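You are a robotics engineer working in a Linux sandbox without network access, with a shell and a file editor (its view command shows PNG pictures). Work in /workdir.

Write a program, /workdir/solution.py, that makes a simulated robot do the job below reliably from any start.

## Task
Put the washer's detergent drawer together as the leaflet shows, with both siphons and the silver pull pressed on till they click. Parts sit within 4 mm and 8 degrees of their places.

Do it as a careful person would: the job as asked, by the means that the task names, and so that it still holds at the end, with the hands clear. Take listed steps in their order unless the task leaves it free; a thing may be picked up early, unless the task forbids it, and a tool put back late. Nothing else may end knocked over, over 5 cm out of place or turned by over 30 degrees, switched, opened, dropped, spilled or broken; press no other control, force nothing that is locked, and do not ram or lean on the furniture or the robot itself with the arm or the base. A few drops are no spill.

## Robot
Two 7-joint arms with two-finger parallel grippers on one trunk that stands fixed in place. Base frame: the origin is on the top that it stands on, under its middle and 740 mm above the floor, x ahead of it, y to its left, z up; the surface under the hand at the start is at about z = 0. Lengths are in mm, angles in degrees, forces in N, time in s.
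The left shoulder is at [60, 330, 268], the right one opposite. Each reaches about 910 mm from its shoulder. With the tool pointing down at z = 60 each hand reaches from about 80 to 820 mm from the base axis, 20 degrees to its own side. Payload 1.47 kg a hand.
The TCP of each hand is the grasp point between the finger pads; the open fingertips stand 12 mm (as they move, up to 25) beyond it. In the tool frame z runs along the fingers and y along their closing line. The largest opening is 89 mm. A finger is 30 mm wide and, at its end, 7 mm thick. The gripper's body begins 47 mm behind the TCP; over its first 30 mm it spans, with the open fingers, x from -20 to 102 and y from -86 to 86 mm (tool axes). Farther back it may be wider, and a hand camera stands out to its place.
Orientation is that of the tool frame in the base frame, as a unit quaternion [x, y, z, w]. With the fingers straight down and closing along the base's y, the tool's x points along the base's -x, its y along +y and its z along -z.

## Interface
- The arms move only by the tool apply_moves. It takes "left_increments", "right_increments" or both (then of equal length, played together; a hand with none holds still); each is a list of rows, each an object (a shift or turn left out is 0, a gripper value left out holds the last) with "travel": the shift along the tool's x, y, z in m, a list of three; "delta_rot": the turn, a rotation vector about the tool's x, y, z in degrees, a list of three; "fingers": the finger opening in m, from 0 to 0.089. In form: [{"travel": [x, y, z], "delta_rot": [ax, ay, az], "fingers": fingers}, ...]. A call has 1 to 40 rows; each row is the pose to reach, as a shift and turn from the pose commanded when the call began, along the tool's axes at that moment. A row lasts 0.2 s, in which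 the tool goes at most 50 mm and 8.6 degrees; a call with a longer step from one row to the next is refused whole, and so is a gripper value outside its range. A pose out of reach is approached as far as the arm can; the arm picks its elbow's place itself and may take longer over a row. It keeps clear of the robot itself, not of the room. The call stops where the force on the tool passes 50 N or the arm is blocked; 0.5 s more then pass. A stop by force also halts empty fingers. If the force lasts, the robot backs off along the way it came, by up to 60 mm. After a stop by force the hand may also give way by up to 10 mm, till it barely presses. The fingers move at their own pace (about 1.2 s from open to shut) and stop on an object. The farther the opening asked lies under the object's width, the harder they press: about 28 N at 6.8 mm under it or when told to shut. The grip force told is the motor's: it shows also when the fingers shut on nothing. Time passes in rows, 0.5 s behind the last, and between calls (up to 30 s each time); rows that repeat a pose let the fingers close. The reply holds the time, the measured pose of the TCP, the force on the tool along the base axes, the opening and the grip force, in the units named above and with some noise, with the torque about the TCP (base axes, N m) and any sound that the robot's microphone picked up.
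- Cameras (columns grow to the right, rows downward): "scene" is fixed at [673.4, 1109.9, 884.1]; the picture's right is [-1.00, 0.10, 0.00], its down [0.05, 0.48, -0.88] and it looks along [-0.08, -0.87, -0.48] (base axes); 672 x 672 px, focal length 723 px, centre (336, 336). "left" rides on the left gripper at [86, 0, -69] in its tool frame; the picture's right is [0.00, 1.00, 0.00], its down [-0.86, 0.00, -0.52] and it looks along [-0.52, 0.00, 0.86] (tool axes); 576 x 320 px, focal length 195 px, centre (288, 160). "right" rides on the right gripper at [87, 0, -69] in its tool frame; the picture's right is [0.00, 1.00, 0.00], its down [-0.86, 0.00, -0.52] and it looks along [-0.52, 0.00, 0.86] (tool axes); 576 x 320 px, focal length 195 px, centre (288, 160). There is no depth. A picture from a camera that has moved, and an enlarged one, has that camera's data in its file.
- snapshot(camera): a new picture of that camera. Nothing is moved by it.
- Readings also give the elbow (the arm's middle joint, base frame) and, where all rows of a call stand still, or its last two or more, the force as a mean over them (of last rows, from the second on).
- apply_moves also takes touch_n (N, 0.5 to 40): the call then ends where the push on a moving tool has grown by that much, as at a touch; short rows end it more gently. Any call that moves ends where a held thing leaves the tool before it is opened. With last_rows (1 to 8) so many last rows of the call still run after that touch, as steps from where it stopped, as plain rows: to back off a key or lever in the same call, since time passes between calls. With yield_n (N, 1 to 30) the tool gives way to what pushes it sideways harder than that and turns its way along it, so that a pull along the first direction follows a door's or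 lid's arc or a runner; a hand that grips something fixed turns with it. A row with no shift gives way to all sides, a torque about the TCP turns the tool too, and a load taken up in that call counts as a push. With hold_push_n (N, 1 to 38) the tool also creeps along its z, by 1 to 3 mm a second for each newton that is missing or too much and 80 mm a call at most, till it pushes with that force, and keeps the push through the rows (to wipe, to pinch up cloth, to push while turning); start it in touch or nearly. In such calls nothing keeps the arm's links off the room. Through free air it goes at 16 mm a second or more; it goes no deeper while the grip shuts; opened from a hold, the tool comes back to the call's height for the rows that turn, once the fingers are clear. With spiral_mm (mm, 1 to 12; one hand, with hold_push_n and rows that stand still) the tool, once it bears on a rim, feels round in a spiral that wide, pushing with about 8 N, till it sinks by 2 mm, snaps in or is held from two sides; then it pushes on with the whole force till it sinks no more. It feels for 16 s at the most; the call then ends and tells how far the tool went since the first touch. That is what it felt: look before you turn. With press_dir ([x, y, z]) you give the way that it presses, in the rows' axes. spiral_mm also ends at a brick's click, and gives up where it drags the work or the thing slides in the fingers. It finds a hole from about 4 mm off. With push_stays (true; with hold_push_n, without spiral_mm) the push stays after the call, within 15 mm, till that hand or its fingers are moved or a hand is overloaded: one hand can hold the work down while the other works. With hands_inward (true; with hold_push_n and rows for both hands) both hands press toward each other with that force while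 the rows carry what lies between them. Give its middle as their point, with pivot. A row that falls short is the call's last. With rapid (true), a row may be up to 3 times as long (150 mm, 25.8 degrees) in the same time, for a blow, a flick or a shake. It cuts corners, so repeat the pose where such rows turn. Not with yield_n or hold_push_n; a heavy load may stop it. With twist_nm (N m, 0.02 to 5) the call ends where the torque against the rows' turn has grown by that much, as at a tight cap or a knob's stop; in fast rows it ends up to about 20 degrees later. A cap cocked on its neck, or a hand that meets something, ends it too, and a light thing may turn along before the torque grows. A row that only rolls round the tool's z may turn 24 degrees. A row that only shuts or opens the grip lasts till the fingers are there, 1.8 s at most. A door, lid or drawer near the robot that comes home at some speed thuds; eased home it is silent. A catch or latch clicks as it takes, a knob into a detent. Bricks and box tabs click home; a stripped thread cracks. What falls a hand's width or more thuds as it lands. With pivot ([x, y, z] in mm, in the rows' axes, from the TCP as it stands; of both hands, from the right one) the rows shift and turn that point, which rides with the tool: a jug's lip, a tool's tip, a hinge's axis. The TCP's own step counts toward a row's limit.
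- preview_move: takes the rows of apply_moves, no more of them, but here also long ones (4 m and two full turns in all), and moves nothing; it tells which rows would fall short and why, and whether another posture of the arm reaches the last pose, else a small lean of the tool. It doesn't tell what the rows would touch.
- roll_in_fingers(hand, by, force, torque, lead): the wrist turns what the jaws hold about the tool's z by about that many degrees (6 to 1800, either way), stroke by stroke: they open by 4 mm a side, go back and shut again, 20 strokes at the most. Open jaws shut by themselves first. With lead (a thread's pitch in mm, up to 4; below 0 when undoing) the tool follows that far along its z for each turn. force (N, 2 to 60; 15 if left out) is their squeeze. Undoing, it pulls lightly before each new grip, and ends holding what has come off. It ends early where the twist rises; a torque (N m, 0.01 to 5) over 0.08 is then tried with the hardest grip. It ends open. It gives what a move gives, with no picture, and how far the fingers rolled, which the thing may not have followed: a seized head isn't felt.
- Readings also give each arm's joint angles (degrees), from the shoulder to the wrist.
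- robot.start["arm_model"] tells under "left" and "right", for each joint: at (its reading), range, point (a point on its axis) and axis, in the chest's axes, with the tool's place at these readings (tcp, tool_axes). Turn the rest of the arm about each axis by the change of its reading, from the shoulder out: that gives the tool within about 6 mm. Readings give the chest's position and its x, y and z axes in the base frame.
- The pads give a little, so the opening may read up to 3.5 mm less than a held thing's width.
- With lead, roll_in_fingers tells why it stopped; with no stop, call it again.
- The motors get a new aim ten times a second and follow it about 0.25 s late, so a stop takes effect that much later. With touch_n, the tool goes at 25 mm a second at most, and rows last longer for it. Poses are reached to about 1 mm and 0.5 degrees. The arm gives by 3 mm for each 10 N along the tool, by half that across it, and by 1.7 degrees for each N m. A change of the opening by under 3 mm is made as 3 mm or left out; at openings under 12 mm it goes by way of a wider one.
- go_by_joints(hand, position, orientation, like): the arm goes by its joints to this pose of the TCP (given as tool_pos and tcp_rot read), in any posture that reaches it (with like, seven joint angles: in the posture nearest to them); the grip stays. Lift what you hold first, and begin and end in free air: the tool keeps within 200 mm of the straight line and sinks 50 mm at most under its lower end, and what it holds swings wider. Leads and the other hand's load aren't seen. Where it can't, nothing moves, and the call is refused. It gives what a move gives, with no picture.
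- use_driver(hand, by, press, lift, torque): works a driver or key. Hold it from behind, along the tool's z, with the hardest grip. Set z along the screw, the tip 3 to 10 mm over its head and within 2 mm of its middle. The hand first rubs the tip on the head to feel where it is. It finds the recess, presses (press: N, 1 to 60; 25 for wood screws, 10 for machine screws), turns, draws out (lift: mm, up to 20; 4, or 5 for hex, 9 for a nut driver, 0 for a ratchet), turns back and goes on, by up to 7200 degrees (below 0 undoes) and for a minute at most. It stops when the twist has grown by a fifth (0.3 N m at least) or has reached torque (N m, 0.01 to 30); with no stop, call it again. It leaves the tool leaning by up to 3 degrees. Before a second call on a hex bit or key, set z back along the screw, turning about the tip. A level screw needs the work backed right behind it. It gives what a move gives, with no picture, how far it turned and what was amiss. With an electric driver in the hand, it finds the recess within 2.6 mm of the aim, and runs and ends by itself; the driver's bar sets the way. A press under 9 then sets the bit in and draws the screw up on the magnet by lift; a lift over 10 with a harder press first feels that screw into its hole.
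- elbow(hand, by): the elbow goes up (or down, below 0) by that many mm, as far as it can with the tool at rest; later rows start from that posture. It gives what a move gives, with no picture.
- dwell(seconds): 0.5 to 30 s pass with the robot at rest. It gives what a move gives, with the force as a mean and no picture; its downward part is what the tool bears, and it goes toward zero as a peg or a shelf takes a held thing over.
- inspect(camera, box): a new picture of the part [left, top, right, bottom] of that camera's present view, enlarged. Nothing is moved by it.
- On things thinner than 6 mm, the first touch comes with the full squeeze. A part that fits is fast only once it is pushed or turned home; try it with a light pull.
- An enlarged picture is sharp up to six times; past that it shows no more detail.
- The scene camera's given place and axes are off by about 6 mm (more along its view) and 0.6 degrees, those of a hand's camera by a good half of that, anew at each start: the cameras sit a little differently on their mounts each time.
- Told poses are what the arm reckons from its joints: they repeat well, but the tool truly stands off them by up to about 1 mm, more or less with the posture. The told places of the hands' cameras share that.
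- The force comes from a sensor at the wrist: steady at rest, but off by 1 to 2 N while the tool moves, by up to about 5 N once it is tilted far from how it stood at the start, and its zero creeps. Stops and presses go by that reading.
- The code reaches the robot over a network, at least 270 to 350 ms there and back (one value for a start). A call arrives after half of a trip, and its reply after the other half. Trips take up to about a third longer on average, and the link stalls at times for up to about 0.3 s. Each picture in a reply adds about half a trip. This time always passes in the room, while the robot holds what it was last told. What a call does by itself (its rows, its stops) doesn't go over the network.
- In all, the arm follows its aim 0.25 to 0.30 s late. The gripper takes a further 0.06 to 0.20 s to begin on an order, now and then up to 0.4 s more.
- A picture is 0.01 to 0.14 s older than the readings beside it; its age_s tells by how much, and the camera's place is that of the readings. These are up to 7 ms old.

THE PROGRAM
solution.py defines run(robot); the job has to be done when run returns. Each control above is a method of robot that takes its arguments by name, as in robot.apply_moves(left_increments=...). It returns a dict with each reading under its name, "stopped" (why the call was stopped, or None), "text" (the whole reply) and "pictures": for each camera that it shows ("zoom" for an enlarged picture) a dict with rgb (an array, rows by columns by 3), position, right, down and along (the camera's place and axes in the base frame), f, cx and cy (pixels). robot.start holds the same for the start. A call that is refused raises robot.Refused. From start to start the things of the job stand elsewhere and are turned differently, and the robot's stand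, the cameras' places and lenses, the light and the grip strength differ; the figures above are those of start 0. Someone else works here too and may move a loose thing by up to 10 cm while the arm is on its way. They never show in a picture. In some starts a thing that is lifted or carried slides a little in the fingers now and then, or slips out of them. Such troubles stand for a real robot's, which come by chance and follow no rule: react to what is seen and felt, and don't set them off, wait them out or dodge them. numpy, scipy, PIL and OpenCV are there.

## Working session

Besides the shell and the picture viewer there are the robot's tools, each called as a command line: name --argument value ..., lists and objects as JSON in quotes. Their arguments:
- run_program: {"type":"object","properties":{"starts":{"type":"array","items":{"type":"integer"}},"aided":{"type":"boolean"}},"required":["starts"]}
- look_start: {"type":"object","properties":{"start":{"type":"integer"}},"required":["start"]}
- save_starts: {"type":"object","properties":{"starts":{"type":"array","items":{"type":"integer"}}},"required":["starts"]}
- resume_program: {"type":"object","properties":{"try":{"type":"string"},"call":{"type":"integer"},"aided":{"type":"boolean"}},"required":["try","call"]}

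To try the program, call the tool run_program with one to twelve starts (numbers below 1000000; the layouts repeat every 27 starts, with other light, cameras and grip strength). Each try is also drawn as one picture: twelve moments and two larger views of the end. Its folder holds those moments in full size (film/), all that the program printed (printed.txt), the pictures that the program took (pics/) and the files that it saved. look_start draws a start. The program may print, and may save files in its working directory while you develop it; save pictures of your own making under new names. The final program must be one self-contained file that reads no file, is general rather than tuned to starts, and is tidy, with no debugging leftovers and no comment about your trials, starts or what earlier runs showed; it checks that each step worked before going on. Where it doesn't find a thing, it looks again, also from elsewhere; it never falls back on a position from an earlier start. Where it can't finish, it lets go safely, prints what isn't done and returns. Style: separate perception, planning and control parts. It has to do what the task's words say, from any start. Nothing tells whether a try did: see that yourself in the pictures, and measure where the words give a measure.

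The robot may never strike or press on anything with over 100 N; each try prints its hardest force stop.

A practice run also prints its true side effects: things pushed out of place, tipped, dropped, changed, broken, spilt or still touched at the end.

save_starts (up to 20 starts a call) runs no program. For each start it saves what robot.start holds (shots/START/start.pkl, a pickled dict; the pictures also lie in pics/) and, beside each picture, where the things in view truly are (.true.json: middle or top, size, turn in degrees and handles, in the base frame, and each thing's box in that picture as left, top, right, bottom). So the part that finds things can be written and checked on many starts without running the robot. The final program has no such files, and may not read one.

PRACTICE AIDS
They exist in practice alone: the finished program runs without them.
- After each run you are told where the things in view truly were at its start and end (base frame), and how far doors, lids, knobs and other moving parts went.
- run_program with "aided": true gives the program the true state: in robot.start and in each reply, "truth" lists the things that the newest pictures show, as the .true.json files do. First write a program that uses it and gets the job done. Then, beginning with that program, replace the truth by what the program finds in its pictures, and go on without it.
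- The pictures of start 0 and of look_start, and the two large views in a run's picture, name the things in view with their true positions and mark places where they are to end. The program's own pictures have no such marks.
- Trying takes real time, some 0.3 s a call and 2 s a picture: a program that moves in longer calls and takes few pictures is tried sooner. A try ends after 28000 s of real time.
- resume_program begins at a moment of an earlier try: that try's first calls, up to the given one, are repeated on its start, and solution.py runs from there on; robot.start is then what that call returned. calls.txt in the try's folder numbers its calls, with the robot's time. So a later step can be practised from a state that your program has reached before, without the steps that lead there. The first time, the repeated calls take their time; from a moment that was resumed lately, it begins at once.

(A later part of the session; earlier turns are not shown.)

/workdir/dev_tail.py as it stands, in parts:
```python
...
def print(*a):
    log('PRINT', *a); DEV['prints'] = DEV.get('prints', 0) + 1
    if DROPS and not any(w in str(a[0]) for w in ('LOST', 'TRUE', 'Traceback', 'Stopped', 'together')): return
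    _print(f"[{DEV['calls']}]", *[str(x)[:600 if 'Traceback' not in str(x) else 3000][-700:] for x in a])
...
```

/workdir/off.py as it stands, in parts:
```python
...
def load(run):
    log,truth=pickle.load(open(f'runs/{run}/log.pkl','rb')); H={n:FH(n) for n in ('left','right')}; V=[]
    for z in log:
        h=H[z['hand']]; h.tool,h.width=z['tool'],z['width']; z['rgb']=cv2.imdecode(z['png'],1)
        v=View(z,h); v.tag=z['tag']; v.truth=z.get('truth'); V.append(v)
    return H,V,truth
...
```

```bash
cd /workdir && ls runs/027_start1004/pics | grep png | tr '\n' ' ' | sed 's/.png//g' | cut -c1700-; echo; python - <<'EOF'
import json,glob
for f in sorted(glob.glob('runs/027_start1004/pics/*.json'))[-85:]:
    p=json.load(open(f)); print(f.split('/')[-1][:-5],[round(x) for x in p['position']],[round(x,2) for x in p['along']],round(p['f']),end=' | ')
EOF
```

```text
7_left 638_zoom 642_left 643_zoom 645_left 646_zoom 656_zoom 658_zoom 661_zoom 662_right 663_left 665_zoom 667_zoom 669_zoom 670_right 671_left 673_zoom 675_zoom 677_zoom 678_right 679_left 683_zoom 687_zoom 693_zoom 694_right 696_zoom 697_right 710_zoom 716_zoom 717_zoom 720_right 722_right 724_right 726_right 

461_left [357, 558, 429] [-0.22, -0.47, -0.86] 195 | 465_zoom [445, -392, 182] [-0.04, 0.52, -0.86] 229 | 470_right [444, -392, 192] [-0.04, 0.51, -0.86] 195 | 476_right [430, 20, 226] [0.04, -0.51, -0.86] 195 | 477_zoom [430, 19, 226] [0.04, -0.51, -0.86] 314 | 482_right [427, 21, 160] [0.05, -0.53, -0.85] 195 | 483_zoom [427, 21, 160] [0.05, -0.53, -0.85] 229 | 491_right [431, 22, 162] [0.04, -0.52, -0.85] 195 | 492_zoom [431, 22, 162] [0.04, -0.52, -0.85] 230 | 503_zoom [559, 10, 333] [0.0, -0.52, -0.85] 280 | 506_zoom [764, -127, 254] [-0.45, -0.26, -0.86] 255 | 510_zoom [545, -213, 295] [-0.28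, -0.0, -0.96] 241 | 511_right [545, -213, 295] [-0.28, -0.0, -0.96] 195 | 512_left [357, 558, 429] [-0.22, -0.47, -0.86] 195 | 513_right [545, -213, 295] [-0.28, -0.0, -0.96] 195 | 516_right [430, 19, 224] [0.05, -0.52, -0.86] 195 | 517_zoom [430, 19, 224] [0.05, -0.52, -0.85] 311 | 520_right [427, 20, 160] [0.05, -0.53, -0.85] 195 | 522_zoom [427, 21, 160] [0.05, -0.53, -0.85] 229 | 529_right [432, 21, 162] [0.05, -0.52, -0.85] 195 | 530_zoom [432, 21, 162] [0.04, -0.52, -0.85] 231 | 532_right [433, 22, 161] [0.04, -0.52, -0.85] 195 | 533_zoom [433, 22, 161] [0.05, -0.52, -0.85] 229 | 544_zoom [562, 10, 333] [-0.0, -0.52, -0.86] 281 | 547_zoom [766, -127, 254] [-0.45, -0.26, -0.86] 255 | 551_zoom [490, -242, 265] [-0.37, 0.62, -0.69] 241 | 552_right [490, -242, 265] [-0.37, 0.62, -0.69] 195 | 554_left [357, 558, 429] [-0.22, -0.47, -0.86] 195 | 555_right [490, -242, 265] [-0.37, 0.62, -0.69] 195 | 559_right [434, 18, 225] [0.05, -0.51, -0.86] 195 | 560_zoom [434, 18, 225] [0.05, -0.51, -0.86] 313 | 564_right [431, 21, 161] [0.05, -0.53, -0.85] 195 | 565_zoom [431, 21, 161] [0.05, -0.53, -0.85] 229 | 572_right [434, 20, 161] [0.05, -0.53, -0.85] 195 | 573_zoom [434, 20, 161] [0.05, -0.53, -0.85] 229 | 580_right [436, 20, 161] [0.05, -0.52, -0.85] 195 | 581_zoom [436, 20, 161] [0.05, -0.52, -0.85] 229 | 593_zoom [566, 10, 334] [0.0, -0.51, -0.86] 281 | 596_zoom [770, -126, 254] [-0.45, -0.26, -0.86] 255 | 600_zoom [494, -242, 265] [-0.37, 0.63, -0.69] 240 | 601_right [494, -242, 265] [-0.37, 0.63, -0.69] 195 | 602_left [357, 558, 429] [-0.22, -0.47, -0.86] 195 | 603_right [494, -242, 265] [-0.37, 0.63, -0.69] 195 | 608_right [602, 218, 225] [-0.45, -0.26, -0.86] 195 | 619_zoom [645, 150, 235] [-0.26, -0.45, -0.86] 242 | 621_zoom [454, 261, 233] [-0.26, -0.45, -0.86] 240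 | 623_zoom [611, 311, 200] [-0.36, -0.63, -0.69] 294 | 624_left [611, 311, 200] [-0.36, -0.63, -0.69] 195 | 625_right [357, -438, 429] [-0.22, 0.47, -0.85] 195 | 628_zoom [604, 218, 182] [-0.45, -0.26, -0.86] 246 | 632_left [605, 218, 192] [-0.45, -0.26, -0.86] 195 | 637_left [436, 16, 224] [0.06, -0.52, -0.86] 195 | 638_zoom [436, 16, 224] [0.06, -0.52, -0.86] 329 | 642_left [433, 15, 162] [0.06, -0.51, -0.86] 195 | 643_zoom [433, 15, 162] [0.06, -0.51, -0.86] 247 | 645_left [438, 17, 161] [0.05, -0.52, -0.85] 195 | 646_zoom [438, 17, 161] [0.05, -0.52, -0.85] 247 | 656_zoom [376, -159, 226] [-0.26, 0.45, -0.85] 227 | 658_zoom [567, -49, 228] [-0.26, 0.45, -0.85] 227 | 661_zoom [534, -209, 191] [-0.36, 0.62, -0.69] 277 | 662_right [533, -209, 191] [-0.36, 0.62, -0.69] 195 | 663_left [357, 558, 429] [-0.22, -0.47, -0.86] 195 | 665_zoom [601, -112, 332] [-0.26, 0.45, -0.85] 280 | 667_zoom [572, 123, 283] [-0.02, 0.01, -1.0] 242 | 669_zoom [772, -126, 254] [-0.45, -0.26, -0.85] 254 | 670_right [772, -126, 254] [-0.45, -0.26, -0.85] 195 | 671_left [358, 558, 429] [-0.22, -0.47, -0.86] 195 | 673_zoom [587, -342, 184] [-0.44, -0.26, -0.86] 322 | 675_zoom [492, -181, 179] [-0.45, -0.26, -0.85] 308 | 677_zoom [594, -229, 184] [-0.45, -0.25, -0.86] 388 | 678_right [594, -229, 184] [-0.45, -0.25, -0.86] 195 | 679_left [357, 558, 429] [-0.22, -0.47, -0.86] 195 | 683_zoom [590, -308, 134] [-0.48, 0.17, -0.86] 363 | 687_zoom [589, -307, 155] [-0.48, 0.16, -0.86] 324 | 693_zoom [450, -157, 198] [-0.05, 0.52, -0.85] 331 | 694_right [450, -158, 198] [-0.05, 0.52, -0.85] 195 | 696_zoom [450, -156, 176] [-0.05, 0.51, -0.86] 331 | 697_right [450, -156, 176] [-0.05, 0.51, -0.86] 195 | 710_zoom [456, -156, 188] [-0.05, 0.52, -0.86] 379 | 716_zoom [456, -158, 215] [-0.06, 0.51, -0.86] 264 |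 717_zoom [456, -158, 215] [-0.06, 0.51, -0.86] 440 | 720_right [568, -98, 227] [-0.0, 0.52, -0.86] 195 | 722_right [700, -75, 184] [-0.36, 0.62, -0.69] 195 | 724_right [549, 53, 200] [-0.45, -0.26, -0.86] 195 | 726_right [606, -33, 226] [-0.45, -0.26, -0.86] 195 | 
```

```bash
cd /workdir && ls && wc -l src/*.py && diff -rq src src_ctx10b; cat build.py
```

```text
base.py
build.py
cadfit.py
cal13.pkl
cal8.pkl
cal8b.pkl
cal9.pkl
collect_tail.py
dev.py
dev_tail.py
e1.py
e2.py
e3.py
e4.py
e5.py
e6.py
e7.py
e8.py
ed.py
mkset.py
mont.py
o1.txt
o2.txt
odd.sh
off.py
pics
pm.py
poses13_0.pkl
poses13_17.pkl
poses13_2.pkl
poses13_20.pkl
runs
seg.sh
sets
shots
show.sh
solution.py
src
src_ctx10a
src_ctx10b
src_ctx3
src_ctx4
src_ctx5
src_ctx6
src_ctx7a
src_ctx8a
src_ctx9a
src_ctx9b
start0
t1.py
t10.py
t11.py
t12.py
t13.py
t14.py
t15.py
t16.py
t17.py
t18.py
t19.py
t2.py
t20.py
t21.py
t22.py
t23.py
t24.py
t24b.py
t25.py
t26.py
t27.py
t28.py
t29.py
t3.py
t30.py
t31.py
t32.py
t33.py
t34.py
t35.py
t36.py
t37.py
t38.py
t39.py
t4.py
t40.py
t41.py
t42.py
t43.py
t44.py
t45.py
t46.py
t47.py
t48.py
t49.py
t5.py
t50.py
t51.py
t52.py
t53.py
t54.py
t55.py
t56.py
t57.py
t58.py
t59.py
t6.py
t60.py
t60b.py
t61.py
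t62.py
t63.py
t64.py
t7.py
t8.py
t9.py
tab.py
tidy1.py
tr.py
v1.py
v2.py
   208 src/geom.py
   401 src/grasp.py
   206 src/hand.py
   320 src/job.py
    89 src/kin.py
   223 src/look.py
   259 src/parts.py
   178 src/room.py
   125 src/scene.py
   489 src/vision.py
  2498 total
Files src/look.py and src_ctx10b/look.py differ
Files src/scene.py and src_ctx10b/scene.py differ
Files src/vision.py and src_ctx10b/vision.py differ
"""build.py final | dev [stop_at] [state.pkl]"""
import os,sys,base64,re,zlib
src=''.join(open(f'/workdir/src/{f}.py').read() for f in 'geom parts vision scene kin room grasp hand look job'.split())
if sys.argv[1]=='final':
    src=''.join(l for l in src.splitlines(True) if not l.rstrip().endswith('# dev')).replace(' as e:',':')
else:
    stop=sys.argv[2] if len(sys.argv)>2 and sys.argv[2]!='-' else ''
    res=base64.b64encode(zlib.compress(open(sys.argv[3],'rb').read())).decode() if len(sys.argv)>3 else ''
    src+=open('/workdir/dev_tail.py').read().replace("pickle.loads(__import__('base64').b64decode(RESUME))","pickle.loads(__import__('zlib').decompress(__import__('base64').b64decode(RESUME)))")+f'STOP_AT={stop!r}\nRESUME={res!r}\nDROPS={os.environ.get("DROPS","")!r}\nSEED={os.environ.get("SEED",0)}\n'
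    if os.environ.get('DROPS'): src=src.replace('for _ in range(20):','for _ in range(11):').replace('or 6 in setbacks','or 3 in setbacks').replace('        for _ in range(3):\n            for part in parts','        for _ in range(1):\n            for part in parts')
compile(src,'solution.py','exec'); open('/workdir/solution.py','w').write(src); print(len(src.splitlines()),'lines')
```

```bash
cd /workdir && cat src/job.py
```

```text
class Job:
    """Fits the parts one after the other."""

    def __init__(self, robot):
        self.scene = Scene()
        self.arms = Arms(robot, self.scene)
        self.lookout = Lookout(self.arms, self.scene)

    def prepare(self):
        self.arms.clear_the_way()
        self.lookout.survey()

    def fit_part(self, part):
        """Looks how things stand with a part and does what that calls for, till it is fitted."""
        setbacks = collections.Counter()
        for _ in range(20):
            if part.fitted or 6 in setbacks.values():
                break
            try:
                if hand := self.arms.loaded():
                    self.carry_on(hand)
                else:
                    self.step(part)
            except Setback as setback:
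                print(f"The {part.name}: {setback}.")
                setbacks[str(setback)] += 1
                self.back_off()
        if not part.fitted:
            raise Setback(f"the {part.name} won't go in")

    def step(self, part):
        scene, lookout = self.scene, self.lookout
        views = lookout.locate(part)
        lookout.recheck(views, [thing for thing in scene.known(part) if not getattr(thing, "fitted", False)])
        hand = views[0].hand
        if np.linalg.norm(part.middle - apply(part.base.pose, part.seat)) < 120 and part.misfit()[2] < 25:
            lookout.locate(scene.shell, hand)
        if part.seated() and part.clicked == part.clicks:
            part.fitted = True
        elif part.engaged() and not part.stuck:
            self.press(part, hand)
        elif transfer := plan_transfer(self.arms.reaches(hand, part), part):
            log("plan", describe(transfer))  # dev
            self.take(part, transfer)
            if transfer.leaving:
                self.deliver(transfer.reach, transfer.leaving)
            elif not self.hand_over(transfer.reach.hand):
                self.set_down(transfer.reach.hand)
        else:
            self.drag(part, hand)

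    def carry_on(self, hand):
        """Brings what a hand holds to its seat, by way of the other hand if need be; failing that, sets it down."""
        part, mishaps = hand.part, hand.grip.mishaps
        if mishaps:
            for thing in dict.fromkeys((self.scene.shell, part.base)):
                self.lookout.locate(thing)
            self.lookout.held(hand)
        reach = self.arms.reach(hand)
        if mishaps < 3 and lean(hand.grip, np.eye(4)) < 70 and (berth := plan_seating(reach, part, hand.grip)):
            self.deliver(reach, berth)
        elif mishaps >= 3 or not self.hand_over(hand):
            self.set_down(hand)

    def back_off(self):
        """Lifts the hands out from among the things; fingers that hold nothing are opened a little first."""
        for hand in self.arms.hands:
            if hand.part and not hand.pinches(hand.grip.width):
                hand.forget_load()
            if hand.part:
                hand.grip.mishaps += 1
            lowest = apply(hand.tool, hand.skin())[:, 2].min()
            if lowest < TRAVEL_HEIGHT:
                hand.rise(TRAVEL_HEIGHT + 5 - lowest, 8)

    def take(self, part, transfer):
        """Closes the fingers on a part and lifts it."""
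        reach, grip, berth = transfer.reach, transfer.grip, transfer.taking
        hand, closing, tip = reach.hand, berth.tool[:3, 1], [fingertip(grip.width) * Z]
        top = apply(part.pose, part.shape.skin)[:, 2].max()
        lowest = apply(berth.tool, hand_skin(berth.opening, True))[:, 2].min()
        above = (top + 10 - lowest) * unit(Z - closing[2] * closing)
        self.arms.go(reach, shifted(berth.tool, above), berth.posture, berth.opening)
        self.lookout.confirm(hand, part)
        goal = part.pose @ grip.skew @ grip.hold
        part.tried.append(goal)
        hand.settle(shifted(goal, above), tip, 0.8)
        hand.slide(goal, 3, touch_n=5)
        log("down", twist_between(hand.tool, goal))  # dev
        if gap(hand.tool, goal)[0] > 2.5:
            raise Setback("the fingers met something")
        if grip.skims:
            hand.set_fingers(grip.opening(3))
            hand.rise(-10, 0.6, touch_n=3.5)
            log("skim", twist_between(hand.tool, goal), hand.force)  # dev
        slack = apply(inverse(goal), hand.tool[:3, 3]) * (1, 0, 1)
        hand.set_fingers(0)
        log("shut", hand.width, hand.force)  # dev
        if not hand.pinches(grip.width):
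            hand.set_fingers(berth.opening)
            raise Setback("the fingers missed it")
        hand.bear(part, replace(grip, hold=grip.hold @ pose(slack)))
        part.clicked = part.stuck = False
        if reason := hand.rise(45, 8):
            raise Setback(f"the lift was {reason}")
        self.lookout.held(hand)

    def hand_over(self, giver):
        """Passes the held part to the other hand in the air; tells whether there is a way to."""
        part, taker = giver.part, giver.other
        reaches = self.arms.reaches(giver, part)
        meeting = plan_handover(*reaches, part, giver.grip)
        if not meeting:
            return False
        log("meeting", meeting.giving.tool[:3, 3], meeting.giving.tool[:3, 2], meeting.waiting.tool[:3, 2], meeting.grip.width, lean(meeting.grip, np.eye(4)), meeting.cost)  # dev
        self.arms.go(reaches[0], meeting.giving.tool, meeting.giving.posture)
        giver.bear(part, replace(giver.grip, hold=self.lookout.held(giver)))
        self.arms.go_beside(taker, meeting.waiting)
        try:
            self.receive(taker, part, meeting.grip)
        finally:
            empty, berth = (giver, meeting.giving) if taker.part else (taker, meeting.waiting)
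            empty.set_fingers(berth.opening)
            empty.slide(empty.tool @ pose(-stand_off(part) * Z), 8)
        self.lookout.held(taker)
        return True

    def receive(self, taker, part, grip):
        """Closes the fingers on a part that the other hand holds out."""
        depth = fingertip(taker.width) - apply(inverse(grip.hold), part.shape.skin)[:, 2].min()
        before = grip.hold @ pose(-(depth + 8) * Z)
        if taker.slide(part.pose @ before, 5, touch_n=8):
            raise Setback("something is in the other hand's way")
        at = self.lookout.offered(taker, part)
        taker.run([twist_between(taker.tool, at @ before)] * 2)
        taker.slide(at @ grip.hold, 3, touch_n=5)
        log("over", twist_between(taker.tool, at @ grip.hold), taker.force)  # dev
        if gap(taker.tool, at @ grip.hold)[0] > 2.5:
            raise Setback("the other hand's fingers met something")
        slack = apply(inverse(at @ grip.hold), taker.tool[:3, 3]) * (1, 0, 1)
        taker.set_fingers(0)
        log("shut", taker.width, taker.force)  # dev
        if not taker.pinches(grip.width):
            raise Setback("the other hand's fingers missed it")
        taker.other.forget_load()
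        taker.bear(part, replace(grip, hold=grip.hold @ pose(slack)))

    def deliver(self, reach, berth):
        hand, part, snaps = reach.hand, reach.hand.part, reach.hand.snaps
        self.insert(reach, berth)
        part.clicked = part.clicks and hand.snaps > snaps
        if part.clicks:
            self.press(part, hand)
        elif not part.mark or len(part.tried) == 1:  # one that may have tumbled is examined anew
            self.check(part, hand)

    def let_go(self, hand, opening):
        hand.forget_load()
        hand.set_fingers(opening)
        hand.rise(45, 8)

    def set_down(self, hand):
        """Lays the held part on a board."""
        part, reach = hand.part, self.arms.reach(hand)
        berth = plan_setting_down(reach, part, hand.grip, self.scene.boards)
        if not berth:
            raise Setback("there is no place for it")
        goal = berth.goal.pose
        self.arms.go_over(reach, goal @ hand.grip.hold, berth.posture)
        hold = self.lookout.held(hand)
        hand.settle(shifted(goal, 5 * Z) @ hold, apply(inverse(hold), [part.shape.middle]), 1.5)
        hand.slide(shifted(goal, -3 * Z) @ hold, 0.6, touch_n=2.5)
        log("set down", twist_between(hand.tool @ inverse(hold), goal), hand.force)  # dev
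        self.let_go(hand, berth.opening)
        part.pose = goal

    def insert(self, reach, berth):
        """Lines a held part up over its seat by sight, lowers it in by touch and lets it go."""
        hand, part, base = reach.hand, reach.hand.part, reach.hand.part.base
        in_base = pose(part.seat, base.pose[:3, :3].T @ berth.goal.pose[:3, :3])
        foot = [(x, y, 0) for x, y in itertools.product(*zip(part.shape.low[:2], part.shape.high[:2]))]
        self.arms.go_over(reach, berth.goal.pose @ hand.grip.hold, berth.posture)
        for look in range(4):
            hold = self.lookout.held(hand)
            if not self.lookout.follow(hand, base, apply(base.pose, part.seat) + 30 * Z):
                raise Setback(f"the {base.name} has moved")
            seat = base.pose @ in_base
            aim = base.pose @ shifted(in_base, (part.lead_in + 3) * Z + np.multiply(part.stand_off, look == 0)) @ hold
            miss = np.abs(apply(aim @ inverse(hold), foot) - apply(hand.tool @ inverse(hold), foot))[:, :2].max()
            hand.settle(aim, apply(inverse(hold), foot), 0.3 if look else 0.8)
            if look and miss < 1.5:
                break

        def height():
            return (hand.tool @ inverse(hold))[2, 3] - seat[2, 3]

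        if not hand.rise(-9, 0.8, touch_n=3):
            log("lead", height(), hand.force, twist_between(hand.tool @ inverse(hold), seat))  # dev
            hand.rise(berth.drop - 1 - height(), 1.2, touch_n=4)
        log("in", height(), hand.force, twist_between(hand.tool @ inverse(hold), seat))  # dev
        entered = max(berth.drop + 3.5, part.guided)
        if height() > entered and part.clicks and hand.pinches(hand.grip.width):
            hand.run([STILL] * 2, hold_push_n=8, spiral_mm=3, press_dir=(-Z @ hand.tool[:3, :3]).tolist())
            log("SPIRAL", height(), twist_between(hand.tool @ inverse(hold), seat))  # dev
        if height() > entered or not hand.pinches(hand.grip.width):
            raise Setback("it doesn't find its way in")
        self.let_go(hand, berth.opening)
        part.pose = shifted(seat, max(height() - 45 - berth.drop, 0) * Z)

    def press(self, part, hand):
        """Presses a part home with the shut fingertips, harder and harder till it clicks."""
        crown = part.crown or (0, 0, part.shape.high[2])
        seat = part.base.pose @ pose(part.seat, part.base.pose[:3, :3].T @ part.pose[:3, :3])
        way = apply(seat, crown) - apply(part.pose, crown)
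        headings = yaw_of(seat) + np.arange(0, 360, 45)
        for reach in self.arms.reaches(hand, part):
            if berth := plan_poke(reach, apply(part.pose, crown), headings, (0 * Z, way[2] * Z)):
                break
        else:
            raise Setback("the fingers can't get at its top")
        hand, tip = reach.hand, [fingertip(0) * Z]
        self.arms.go(reach, shifted(berth.tool, 25 * Z), berth.posture, 0)
        at = self.lookout.glance(hand, part, (1, 1, 3, 1, 1, 1))
        if at is None:
            raise Setback("it isn't in its seat")
        berth.tool[:3, 3] += apply(at, crown) - apply(part.pose, crown)
        hand.settle(shifted(berth.tool, 10 * Z), tip, 0.8)

        def height():
            return apply(hand.tool, tip)[0, 2] - apply(seat, crown)[2]

        snaps, rest = hand.snaps, hand.force
        hand.rise(-height() - 4, 1.2, touch_n=4)
        log("touch", height(), hand.force)  # dev
        limit = 42 if part.clicks and not part.clicked else 15
        for _ in range(16):
            missing = limit - (hand.force - rest)[2]
            if missing < 3 or hand.snaps > snaps or hand.rise(-min(2.5, missing / 5), 1.0):
                break
            log("press", height(), hand.force)  # dev
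        part.clicked = part.clicks and (part.clicked or hand.snaps > snaps or (missing < 3 and height() < 2))
        part.stuck = not part.clicked if part.clicks else height() > 3.5
        hand.run([up * UPWARD for up in (4, 8, 14, 25, 40, 55)])
        part.pose = seat
        self.check(part, hand)

    def check(self, part, hand):
        """Notes the part as fitted if the pictures from where the hand is show it in its seat."""
        local = inverse(part.base.pose) @ part.pose
        if self.lookout.follow(hand, part.base, part.middle):
            part.pose = part.base.pose @ local
            at = self.lookout.glance(hand, part, (0.7, 0.7, 4, 1.5, 1.5, 1))
            if at is not None:
                part.pose = at
                part.fitted = part.seated() and part.clicked == part.clicks
        log("CHECK", part.name, part.fitted, list(part.misfit()))  # dev

    def drag(self, part, hand):
        """Presses lightly on a part that can't be taken hold of, and draws it to where there is more room."""
        for reach in self.arms.reaches(hand, part):
            berth, way = plan_dragging(reach, part)
            if berth:
                hand = reach.hand
                self.arms.go(reach, shifted(berth.tool, 25 * Z), berth.posture, 0)
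                self.lookout.confirm(hand, part)
                if not hand.rise(-30, 1.2, touch_n=3):
                    raise Setback("the fingers missed it")
                log("DRAG", way, twist_between(hand.tool, berth.tool), hand.force)  # dev
                hand.slide(shifted(hand.tool, way), 2, hold_push_n=5)
                log("dragged", twist_between(hand.tool, berth.tool), hand.force)  # dev
                hand.rise(50, 8)
                part.pose = shifted(part.pose, way)
                return
        raise Setback("it can't be taken hold of")

    def inspect(self):
        """Looks at the drawer from several sides; a part that isn't seen in its seat no longer counts as fitted."""
        scene, shell = self.scene, self.scene.shell
        views = self.lookout.around(shell, 210, 4)
        if self.lookout.find(shell, views, shell.middle, 20) < 0.42:
            self.lookout.locate(shell)
            views = self.lookout.around(shell, 210, 4)
        for part in scene.parts:
            others = scene.known(part)
            part.pose = fit(part.shape, part.pose, views, (2, 2, 3, 2, 2, 2), (3, 2, 1.4, 1, 0.7, 0.5), others)
            part.fitted = part.fitted and support(part.shape, part.pose, views, others)[0] > 0.4 and part.seated()
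            log("FINAL", part.name, part.fitted, support(part.shape, part.pose, views, others)[0], list(part.misfit()))  # dev

    def withdraw(self):
        """Sets down what is still held and takes the hands clear."""
        for hand in self.arms.hands:
            with contextlib.suppress(Setback):
                if hand.part:
                    self.set_down(hand)
            if hand.part:
                hand.rise(-apply(hand.tool, hand.skin())[:, 2].min(), 4, touch_n=3)
                self.let_go(hand, hand.width + 10)
            with contextlib.suppress(Setback):
                self.back_off()
                self.arms.park(hand)


def run(robot):
    job = Job(robot)
    parts = job.scene.parts
    try:
        job.prepare()
        for _ in range(3):
            for part in parts:
                job.fit_part(part)
            job.inspect()
            if all(part.fitted for part in parts):
                break
    except (Setback, robot.Refused) as trouble:
        print(f"Stopped: {trouble}.")
    job.withdraw()
    missing = [part.name for part in parts if not part.fitted]
    print(f"Not fitted: {', '.join(missing)}." if missing else "The drawer is put together.")
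```

```bash
cd /workdir && cat src/look.py
```

```text
class Lookout:
    """Takes the cameras where they show the things, and keeps the scene up to date."""

    def __init__(self, arms, scene):
        self.arms, self.scene = arms, scene

    def overview(self, aside=0):
        """Pictures of the whole table from high above."""
        views = []
        for hand, side in zip(self.arms.hands, (1, -1)):
            reach = self.arms.reach(hand)
            for x, y, z, pitch in ((430, 150, 480, -12), (620, 130, 450, -15), (630, 380, 440, -30)):
                camera = pose((x - aside, side * (y + aside), z), tool_down(180, pitch) @ CAMERA[:3, :3])
                tool = camera @ inverse(CAMERA)
                if self._go_to_any(reach, [(tool, reach.posture(tool)[0])]):
                    views.append(hand.picture())
        return views

    def _go_to_any(self, reach, stations):
        """Takes the hand to the first of the stations that it gets to."""
        for tool, posture in itertools.islice(stations, 3):
            if posture is not None and reach.route(tool, posture, reach.hand.skin(NARROW)):
                self.arms.go(reach, tool, posture, NARROW)
                return True
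        return False

    def circle(self, hand, thing, distance, count, variety=-0.1):
        """Takes a hand round a thing, and counts off each place from which its camera shows it."""
        reach, others, earlier = self.arms.reach(hand), self.scene.known(thing), []
        top = apply(thing.pose, thing.shape.skin)
        top = top[top[:, 2] >= np.median(top[:, 2])][::max(1, len(top) // 60)]

        def hiding(eye):
            hidden = [t.shape.pierced(apply(inverse(t.pose), eye), apply(inverse(t.pose), top + 2 * Z)) for t in others]
            return np.any(hidden, axis=0).mean() > 0.35

        for _ in range(count):
            stations = plan_view(reach, thing.middle, distance, earlier, hand.skin(NARROW), hiding, variety)
            if self._go_to_any(reach, stations):
                earlier.append(hand.tool @ CAMERA)
                yield len(earlier)

    def around(self, thing, distance, count=3):
        """Wide pictures of a thing from several sides."""
        hand = self.arms.nearest(thing.middle)
        return [hand.picture() for _ in self.circle(hand, thing, distance, count)]

    def find(self, thing, views, centre=TABLE_MIDDLE, radius=550, enough=0.3):
        """Searches pictures for a thing and notes it if they bear it out well enough."""
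        floors = (4, 40) if isinstance(thing, Part) and radius < 200 else (4,) if isinstance(thing, Part) else (0,)
        hints = [] if thing.pose is None else [thing.pose]
        at, share = search(thing, views, centre, radius, self.scene.known(thing), floors, hints) if views else (None, 0)
        log("find", thing.name, radius, share, [round(r[0], 2) for r in DEBUG[:4]], truth(thing, at))  # dev
        if share > enough:
            self.scene.put(thing, at)
        return share

    def calibrate(self, hand):
        """Learns from the shell how the hand's camera sits and what white looks like in it."""
        shell = self.scene.shell
        for distance in (260, 290, 240):
            wide, close = [], []
            for _ in self.circle(hand, shell, distance, 4, 0.3):
                wide.append(hand.picture())
                if np.linalg.norm(wide[-1].camera[:3, 3] - shell.middle) > 300:
                    close.append(hand.picture(shell.middle, shell.shape.radius))
            reaches = 6, 6, 4, 4, 2.5, 2.5, 1.5, 1, 0.7, 0.5, 0.4
            at = fit(shell.shape, shell.pose, wide + close, FLAT, reaches, hands=[hand])
            shares = [support(shell.shape, at, [view])[0] for view in wide]
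            log("calibrate", hand.name, shares, twist_between(np.eye(4), hand.mount), truth(shell, at))  # dev
            if len(wide) > 2 and min(shares) > 0.32 and np.mean(shares) > 0.4:
                self.scene.put(shell, at)
                whites = [view.chroma()[view.silhouette(shell.shape.solids, at, 0) & view.clear] for view in wide]
                hand.white = np.median(np.vstack(whites), axis=0)
                return wide
            hand.mount = np.eye(4)
            self.find(shell, self.around(shell, 330, 2), shell.middle, 200)
        raise Setback(f"the {hand.name} camera doesn't show the shell well")

    def survey(self):
        """Finds everything on the table."""
        scene, overview = self.scene, []
        large = *scene.boards, scene.shell, scene.leaflet
        for aside in (0, 70):
            overview += self.overview(aside)
            if min([self.find(thing, overview, enough=0.15) for thing in large]) > 0.3:
                break
        for thing in large:
            if thing.pose is None:
                raise Setback(f"the {thing.name} isn't to be seen")
        for hand in self.arms.hands:
            self.arms.choose_home(hand)
        views = []
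        for hand in reversed(self.arms.hands):
            views += self.calibrate(hand)
            for board in scene.boards:
                if hand is self.arms.nearest(board.middle):
                    views += self.around(board, 270)
        self._tell_boards_apart(views)
        self.find(scene.leaflet, overview, scene.leaflet.middle, 30)
        self.recheck(views, (*scene.boards, scene.leaflet))
        plainest_first = sorted(scene.parts, key=lambda part: (part.colour in COLOURLESS, part.colour != "white"))
        doubtful = [part for part in plainest_first if self.find(part, views, part.board.middle, 240) < 0.5
                    and self.find(part, views, *self.workplace()) < 0.55]
        for part in doubtful:
            self.locate(part)

    def workplace(self):
        """The places around which a part is most likely to lie, and how far around them."""
        return [thing.middle for thing in (*self.scene.boards, self.scene.shell)], 280

    def _tell_boards_apart(self, views):
        boards, others = self.scene.boards, self.scene.known(*self.scene.boards)
        places = [board.middle for board in boards]
        ways = [[search(board, views, place, 40, others, (0,)) for board, place in zip(boards, order)]
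                for order in (places, places[::-1])]
        log("boards", [[share for _, share in way] for way in ways])  # dev
        for board, (at, _) in zip(boards, max(ways, key=lambda way: sum(share for _, share in way))):
            board.pose = at

    def locate(self, thing, looker=None):
        """Looks closely at a thing; where it isn't, looks around that place and then farther and farther."""
        scene, loose, last, wide = self.scene, isinstance(thing, Part), thing.pose, []
        for attempt in range(4):
            if attempt == 1 and wide:
                self.find(thing, wide + self.around(thing, 280, 2), thing.middle, 170)
            elif attempt or last is None:
                places = *scene.boards, scene.shell
                views = [view for place in places for view in self.around(place, 220 + 40 * attempt)]
                if loose and attempt < 3:
                    self.find(thing, views, *self.workplace())
                else:
                    self.find(thing, views + (self.overview() if attempt > 2 else []))
            if thing.pose is not None:
                hand = looker if looker and not attempt else self.arms.nearest(thing.middle)
                if self.examine(hand, thing, attempt):
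                    return [hand.picture(), hand.other.picture()]
                scene.put(thing, last)
                wide = [hand.picture()]
        raise Setback(f"the {thing.name} isn't to be seen")

    def examine(self, hand, thing, failures):
        """Whether enlarged pictures from several sides show a thing near where it is thought to be."""
        stations = self.circle(hand, thing, max(190, 2.2 * thing.shape.radius), 6)
        close = [hand.picture(thing.middle, thing.shape.radius + 24) for _ in itertools.islice(stations, 3)]
        if not isinstance(thing, Part):
            return self.find(thing, close, thing.middle, 130) > 0.42
        if self.find(thing, close, thing.middle, 38) < (0.6 if failures == 0 or thing.colour == "dark" else 0.52):
            return False
        while thing.mark and (thing.tried or thing.mark == "hooks" or thing.pose[2, 2] < 0.9):
            thing.pose, sure = right_way_round(thing, thing.pose, close, self.scene.known(thing))
            if sure or not next(stations, None):
                break
            close.append(hand.picture(thing.middle, thing.shape.radius + 8))
        return True

    def recheck(self, views, things):
        """Follows those of the things that the pictures no longer show in their places."""
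        for thing in things:
            share, count = support(thing.shape, thing.pose, views, self.scene.known(thing), 1.5)
            log("recheck" if count <= 40 or share >= 0.33 else "MOVED", thing.name, share, count, truth(thing, thing.pose))  # dev
            if count > 40 and share < 0.33:
                if isinstance(thing, Part):
                    self.find(thing, views, thing.middle, 130, 0.55)
                else:
                    self.locate(thing)

    def glance(self, hand, part, play):
        """A part's pose as one picture from where the hand is corrects it, or None if it isn't there."""
        view = hand.picture(part.middle, part.shape.radius + 10)
        at, share = refit(part.shape, part.pose, view, play, self.scene.known(part))
        log("glance", part.name, share, twist_between(part.pose, at), truth(part, at))  # dev
        return at if share > 0.42 else None

    def confirm(self, hand, part):
        """Makes sure that a part still lies under the hand that has come for it, unless it is hidden from there."""
        view, others = hand.picture(part.middle, part.shape.radius + 8), self.scene.known(part)
        log("in view", support(part.shape, part.pose, [view], others)[1])  # dev
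        if support(part.shape, part.pose, [view], others)[1] > 15:
            at, share = refit(part.shape, part.pose, view, (1.2, 1.2, 0.7, 0.7, 0.7, 1), others)
            log("confirm", part.name, share, twist_between(part.pose, at), truth(part, at))  # dev
            if share < 0.42:
                raise Setback("it is no longer there")
            part.pose = at

    def offered(self, taker, part):
        """The pose of the part that the other hand holds out."""
        view = taker.picture(part.middle, part.shape.radius + 8)
        at, share = fit_offered(part, view, taker.other.tool, self.scene.known())
        log("offered", part.name, share, twist_between(part.pose, at), truth(part, at))  # dev
        if share < 0.42:
            raise Setback("the other hand doesn't see it")
        return at

    def follow(self, hand, base, target):
        """Corrects the poses of the shell and of a base that hangs on it by one picture; tells if they are there."""
        scene, shell, view = self.scene, self.scene.shell, hand.picture(target, 105)
        at, share = refit(shell.shape, shell.pose, view, (3, 3, 0.4, 0.1, 0.1, 0.7), scene.known(shell), reach=6)
        log("follow shell", share, twist_between(shell.pose, at), truth(shell, at))  # dev
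        if share > 0.35 and base is not shell:
            scene.put(shell, at)
            at, share = fit_hung(base, view, scene.known(base))
            log("follow", base.name, share, twist_between(base.pose, at), truth(base, at))  # dev
        if share > 0.35:
            scene.put(base, at)
        return share > 0.35

    def held(self, hand):
        """Where the tool is in the frame of the part that it holds."""
        part, grip = hand.part, hand.grip
        view = hand.picture(part.middle, part.shape.radius + 4)
        hold, share = fit_held(part, view, grip.hold, grip.pinch.spot, self.scene.known())
        log("held", share, hand.width, twist_between(inverse(grip.hold) @ pose(part.shape.middle), inverse(hold) @ pose(part.shape.middle)), truth(part, hand.tool @ inverse(hold)))  # dev
        if not hand.pinches(grip.width):
            raise Setback("it is no longer in the fingers")
        if share < 0.45:
            return grip.hold
        distance, by = gap(hold, grip.hold)
        if distance > 2 or by > 4:
            hand.bear(part, replace(grip, hold=hold))
        return hold
```

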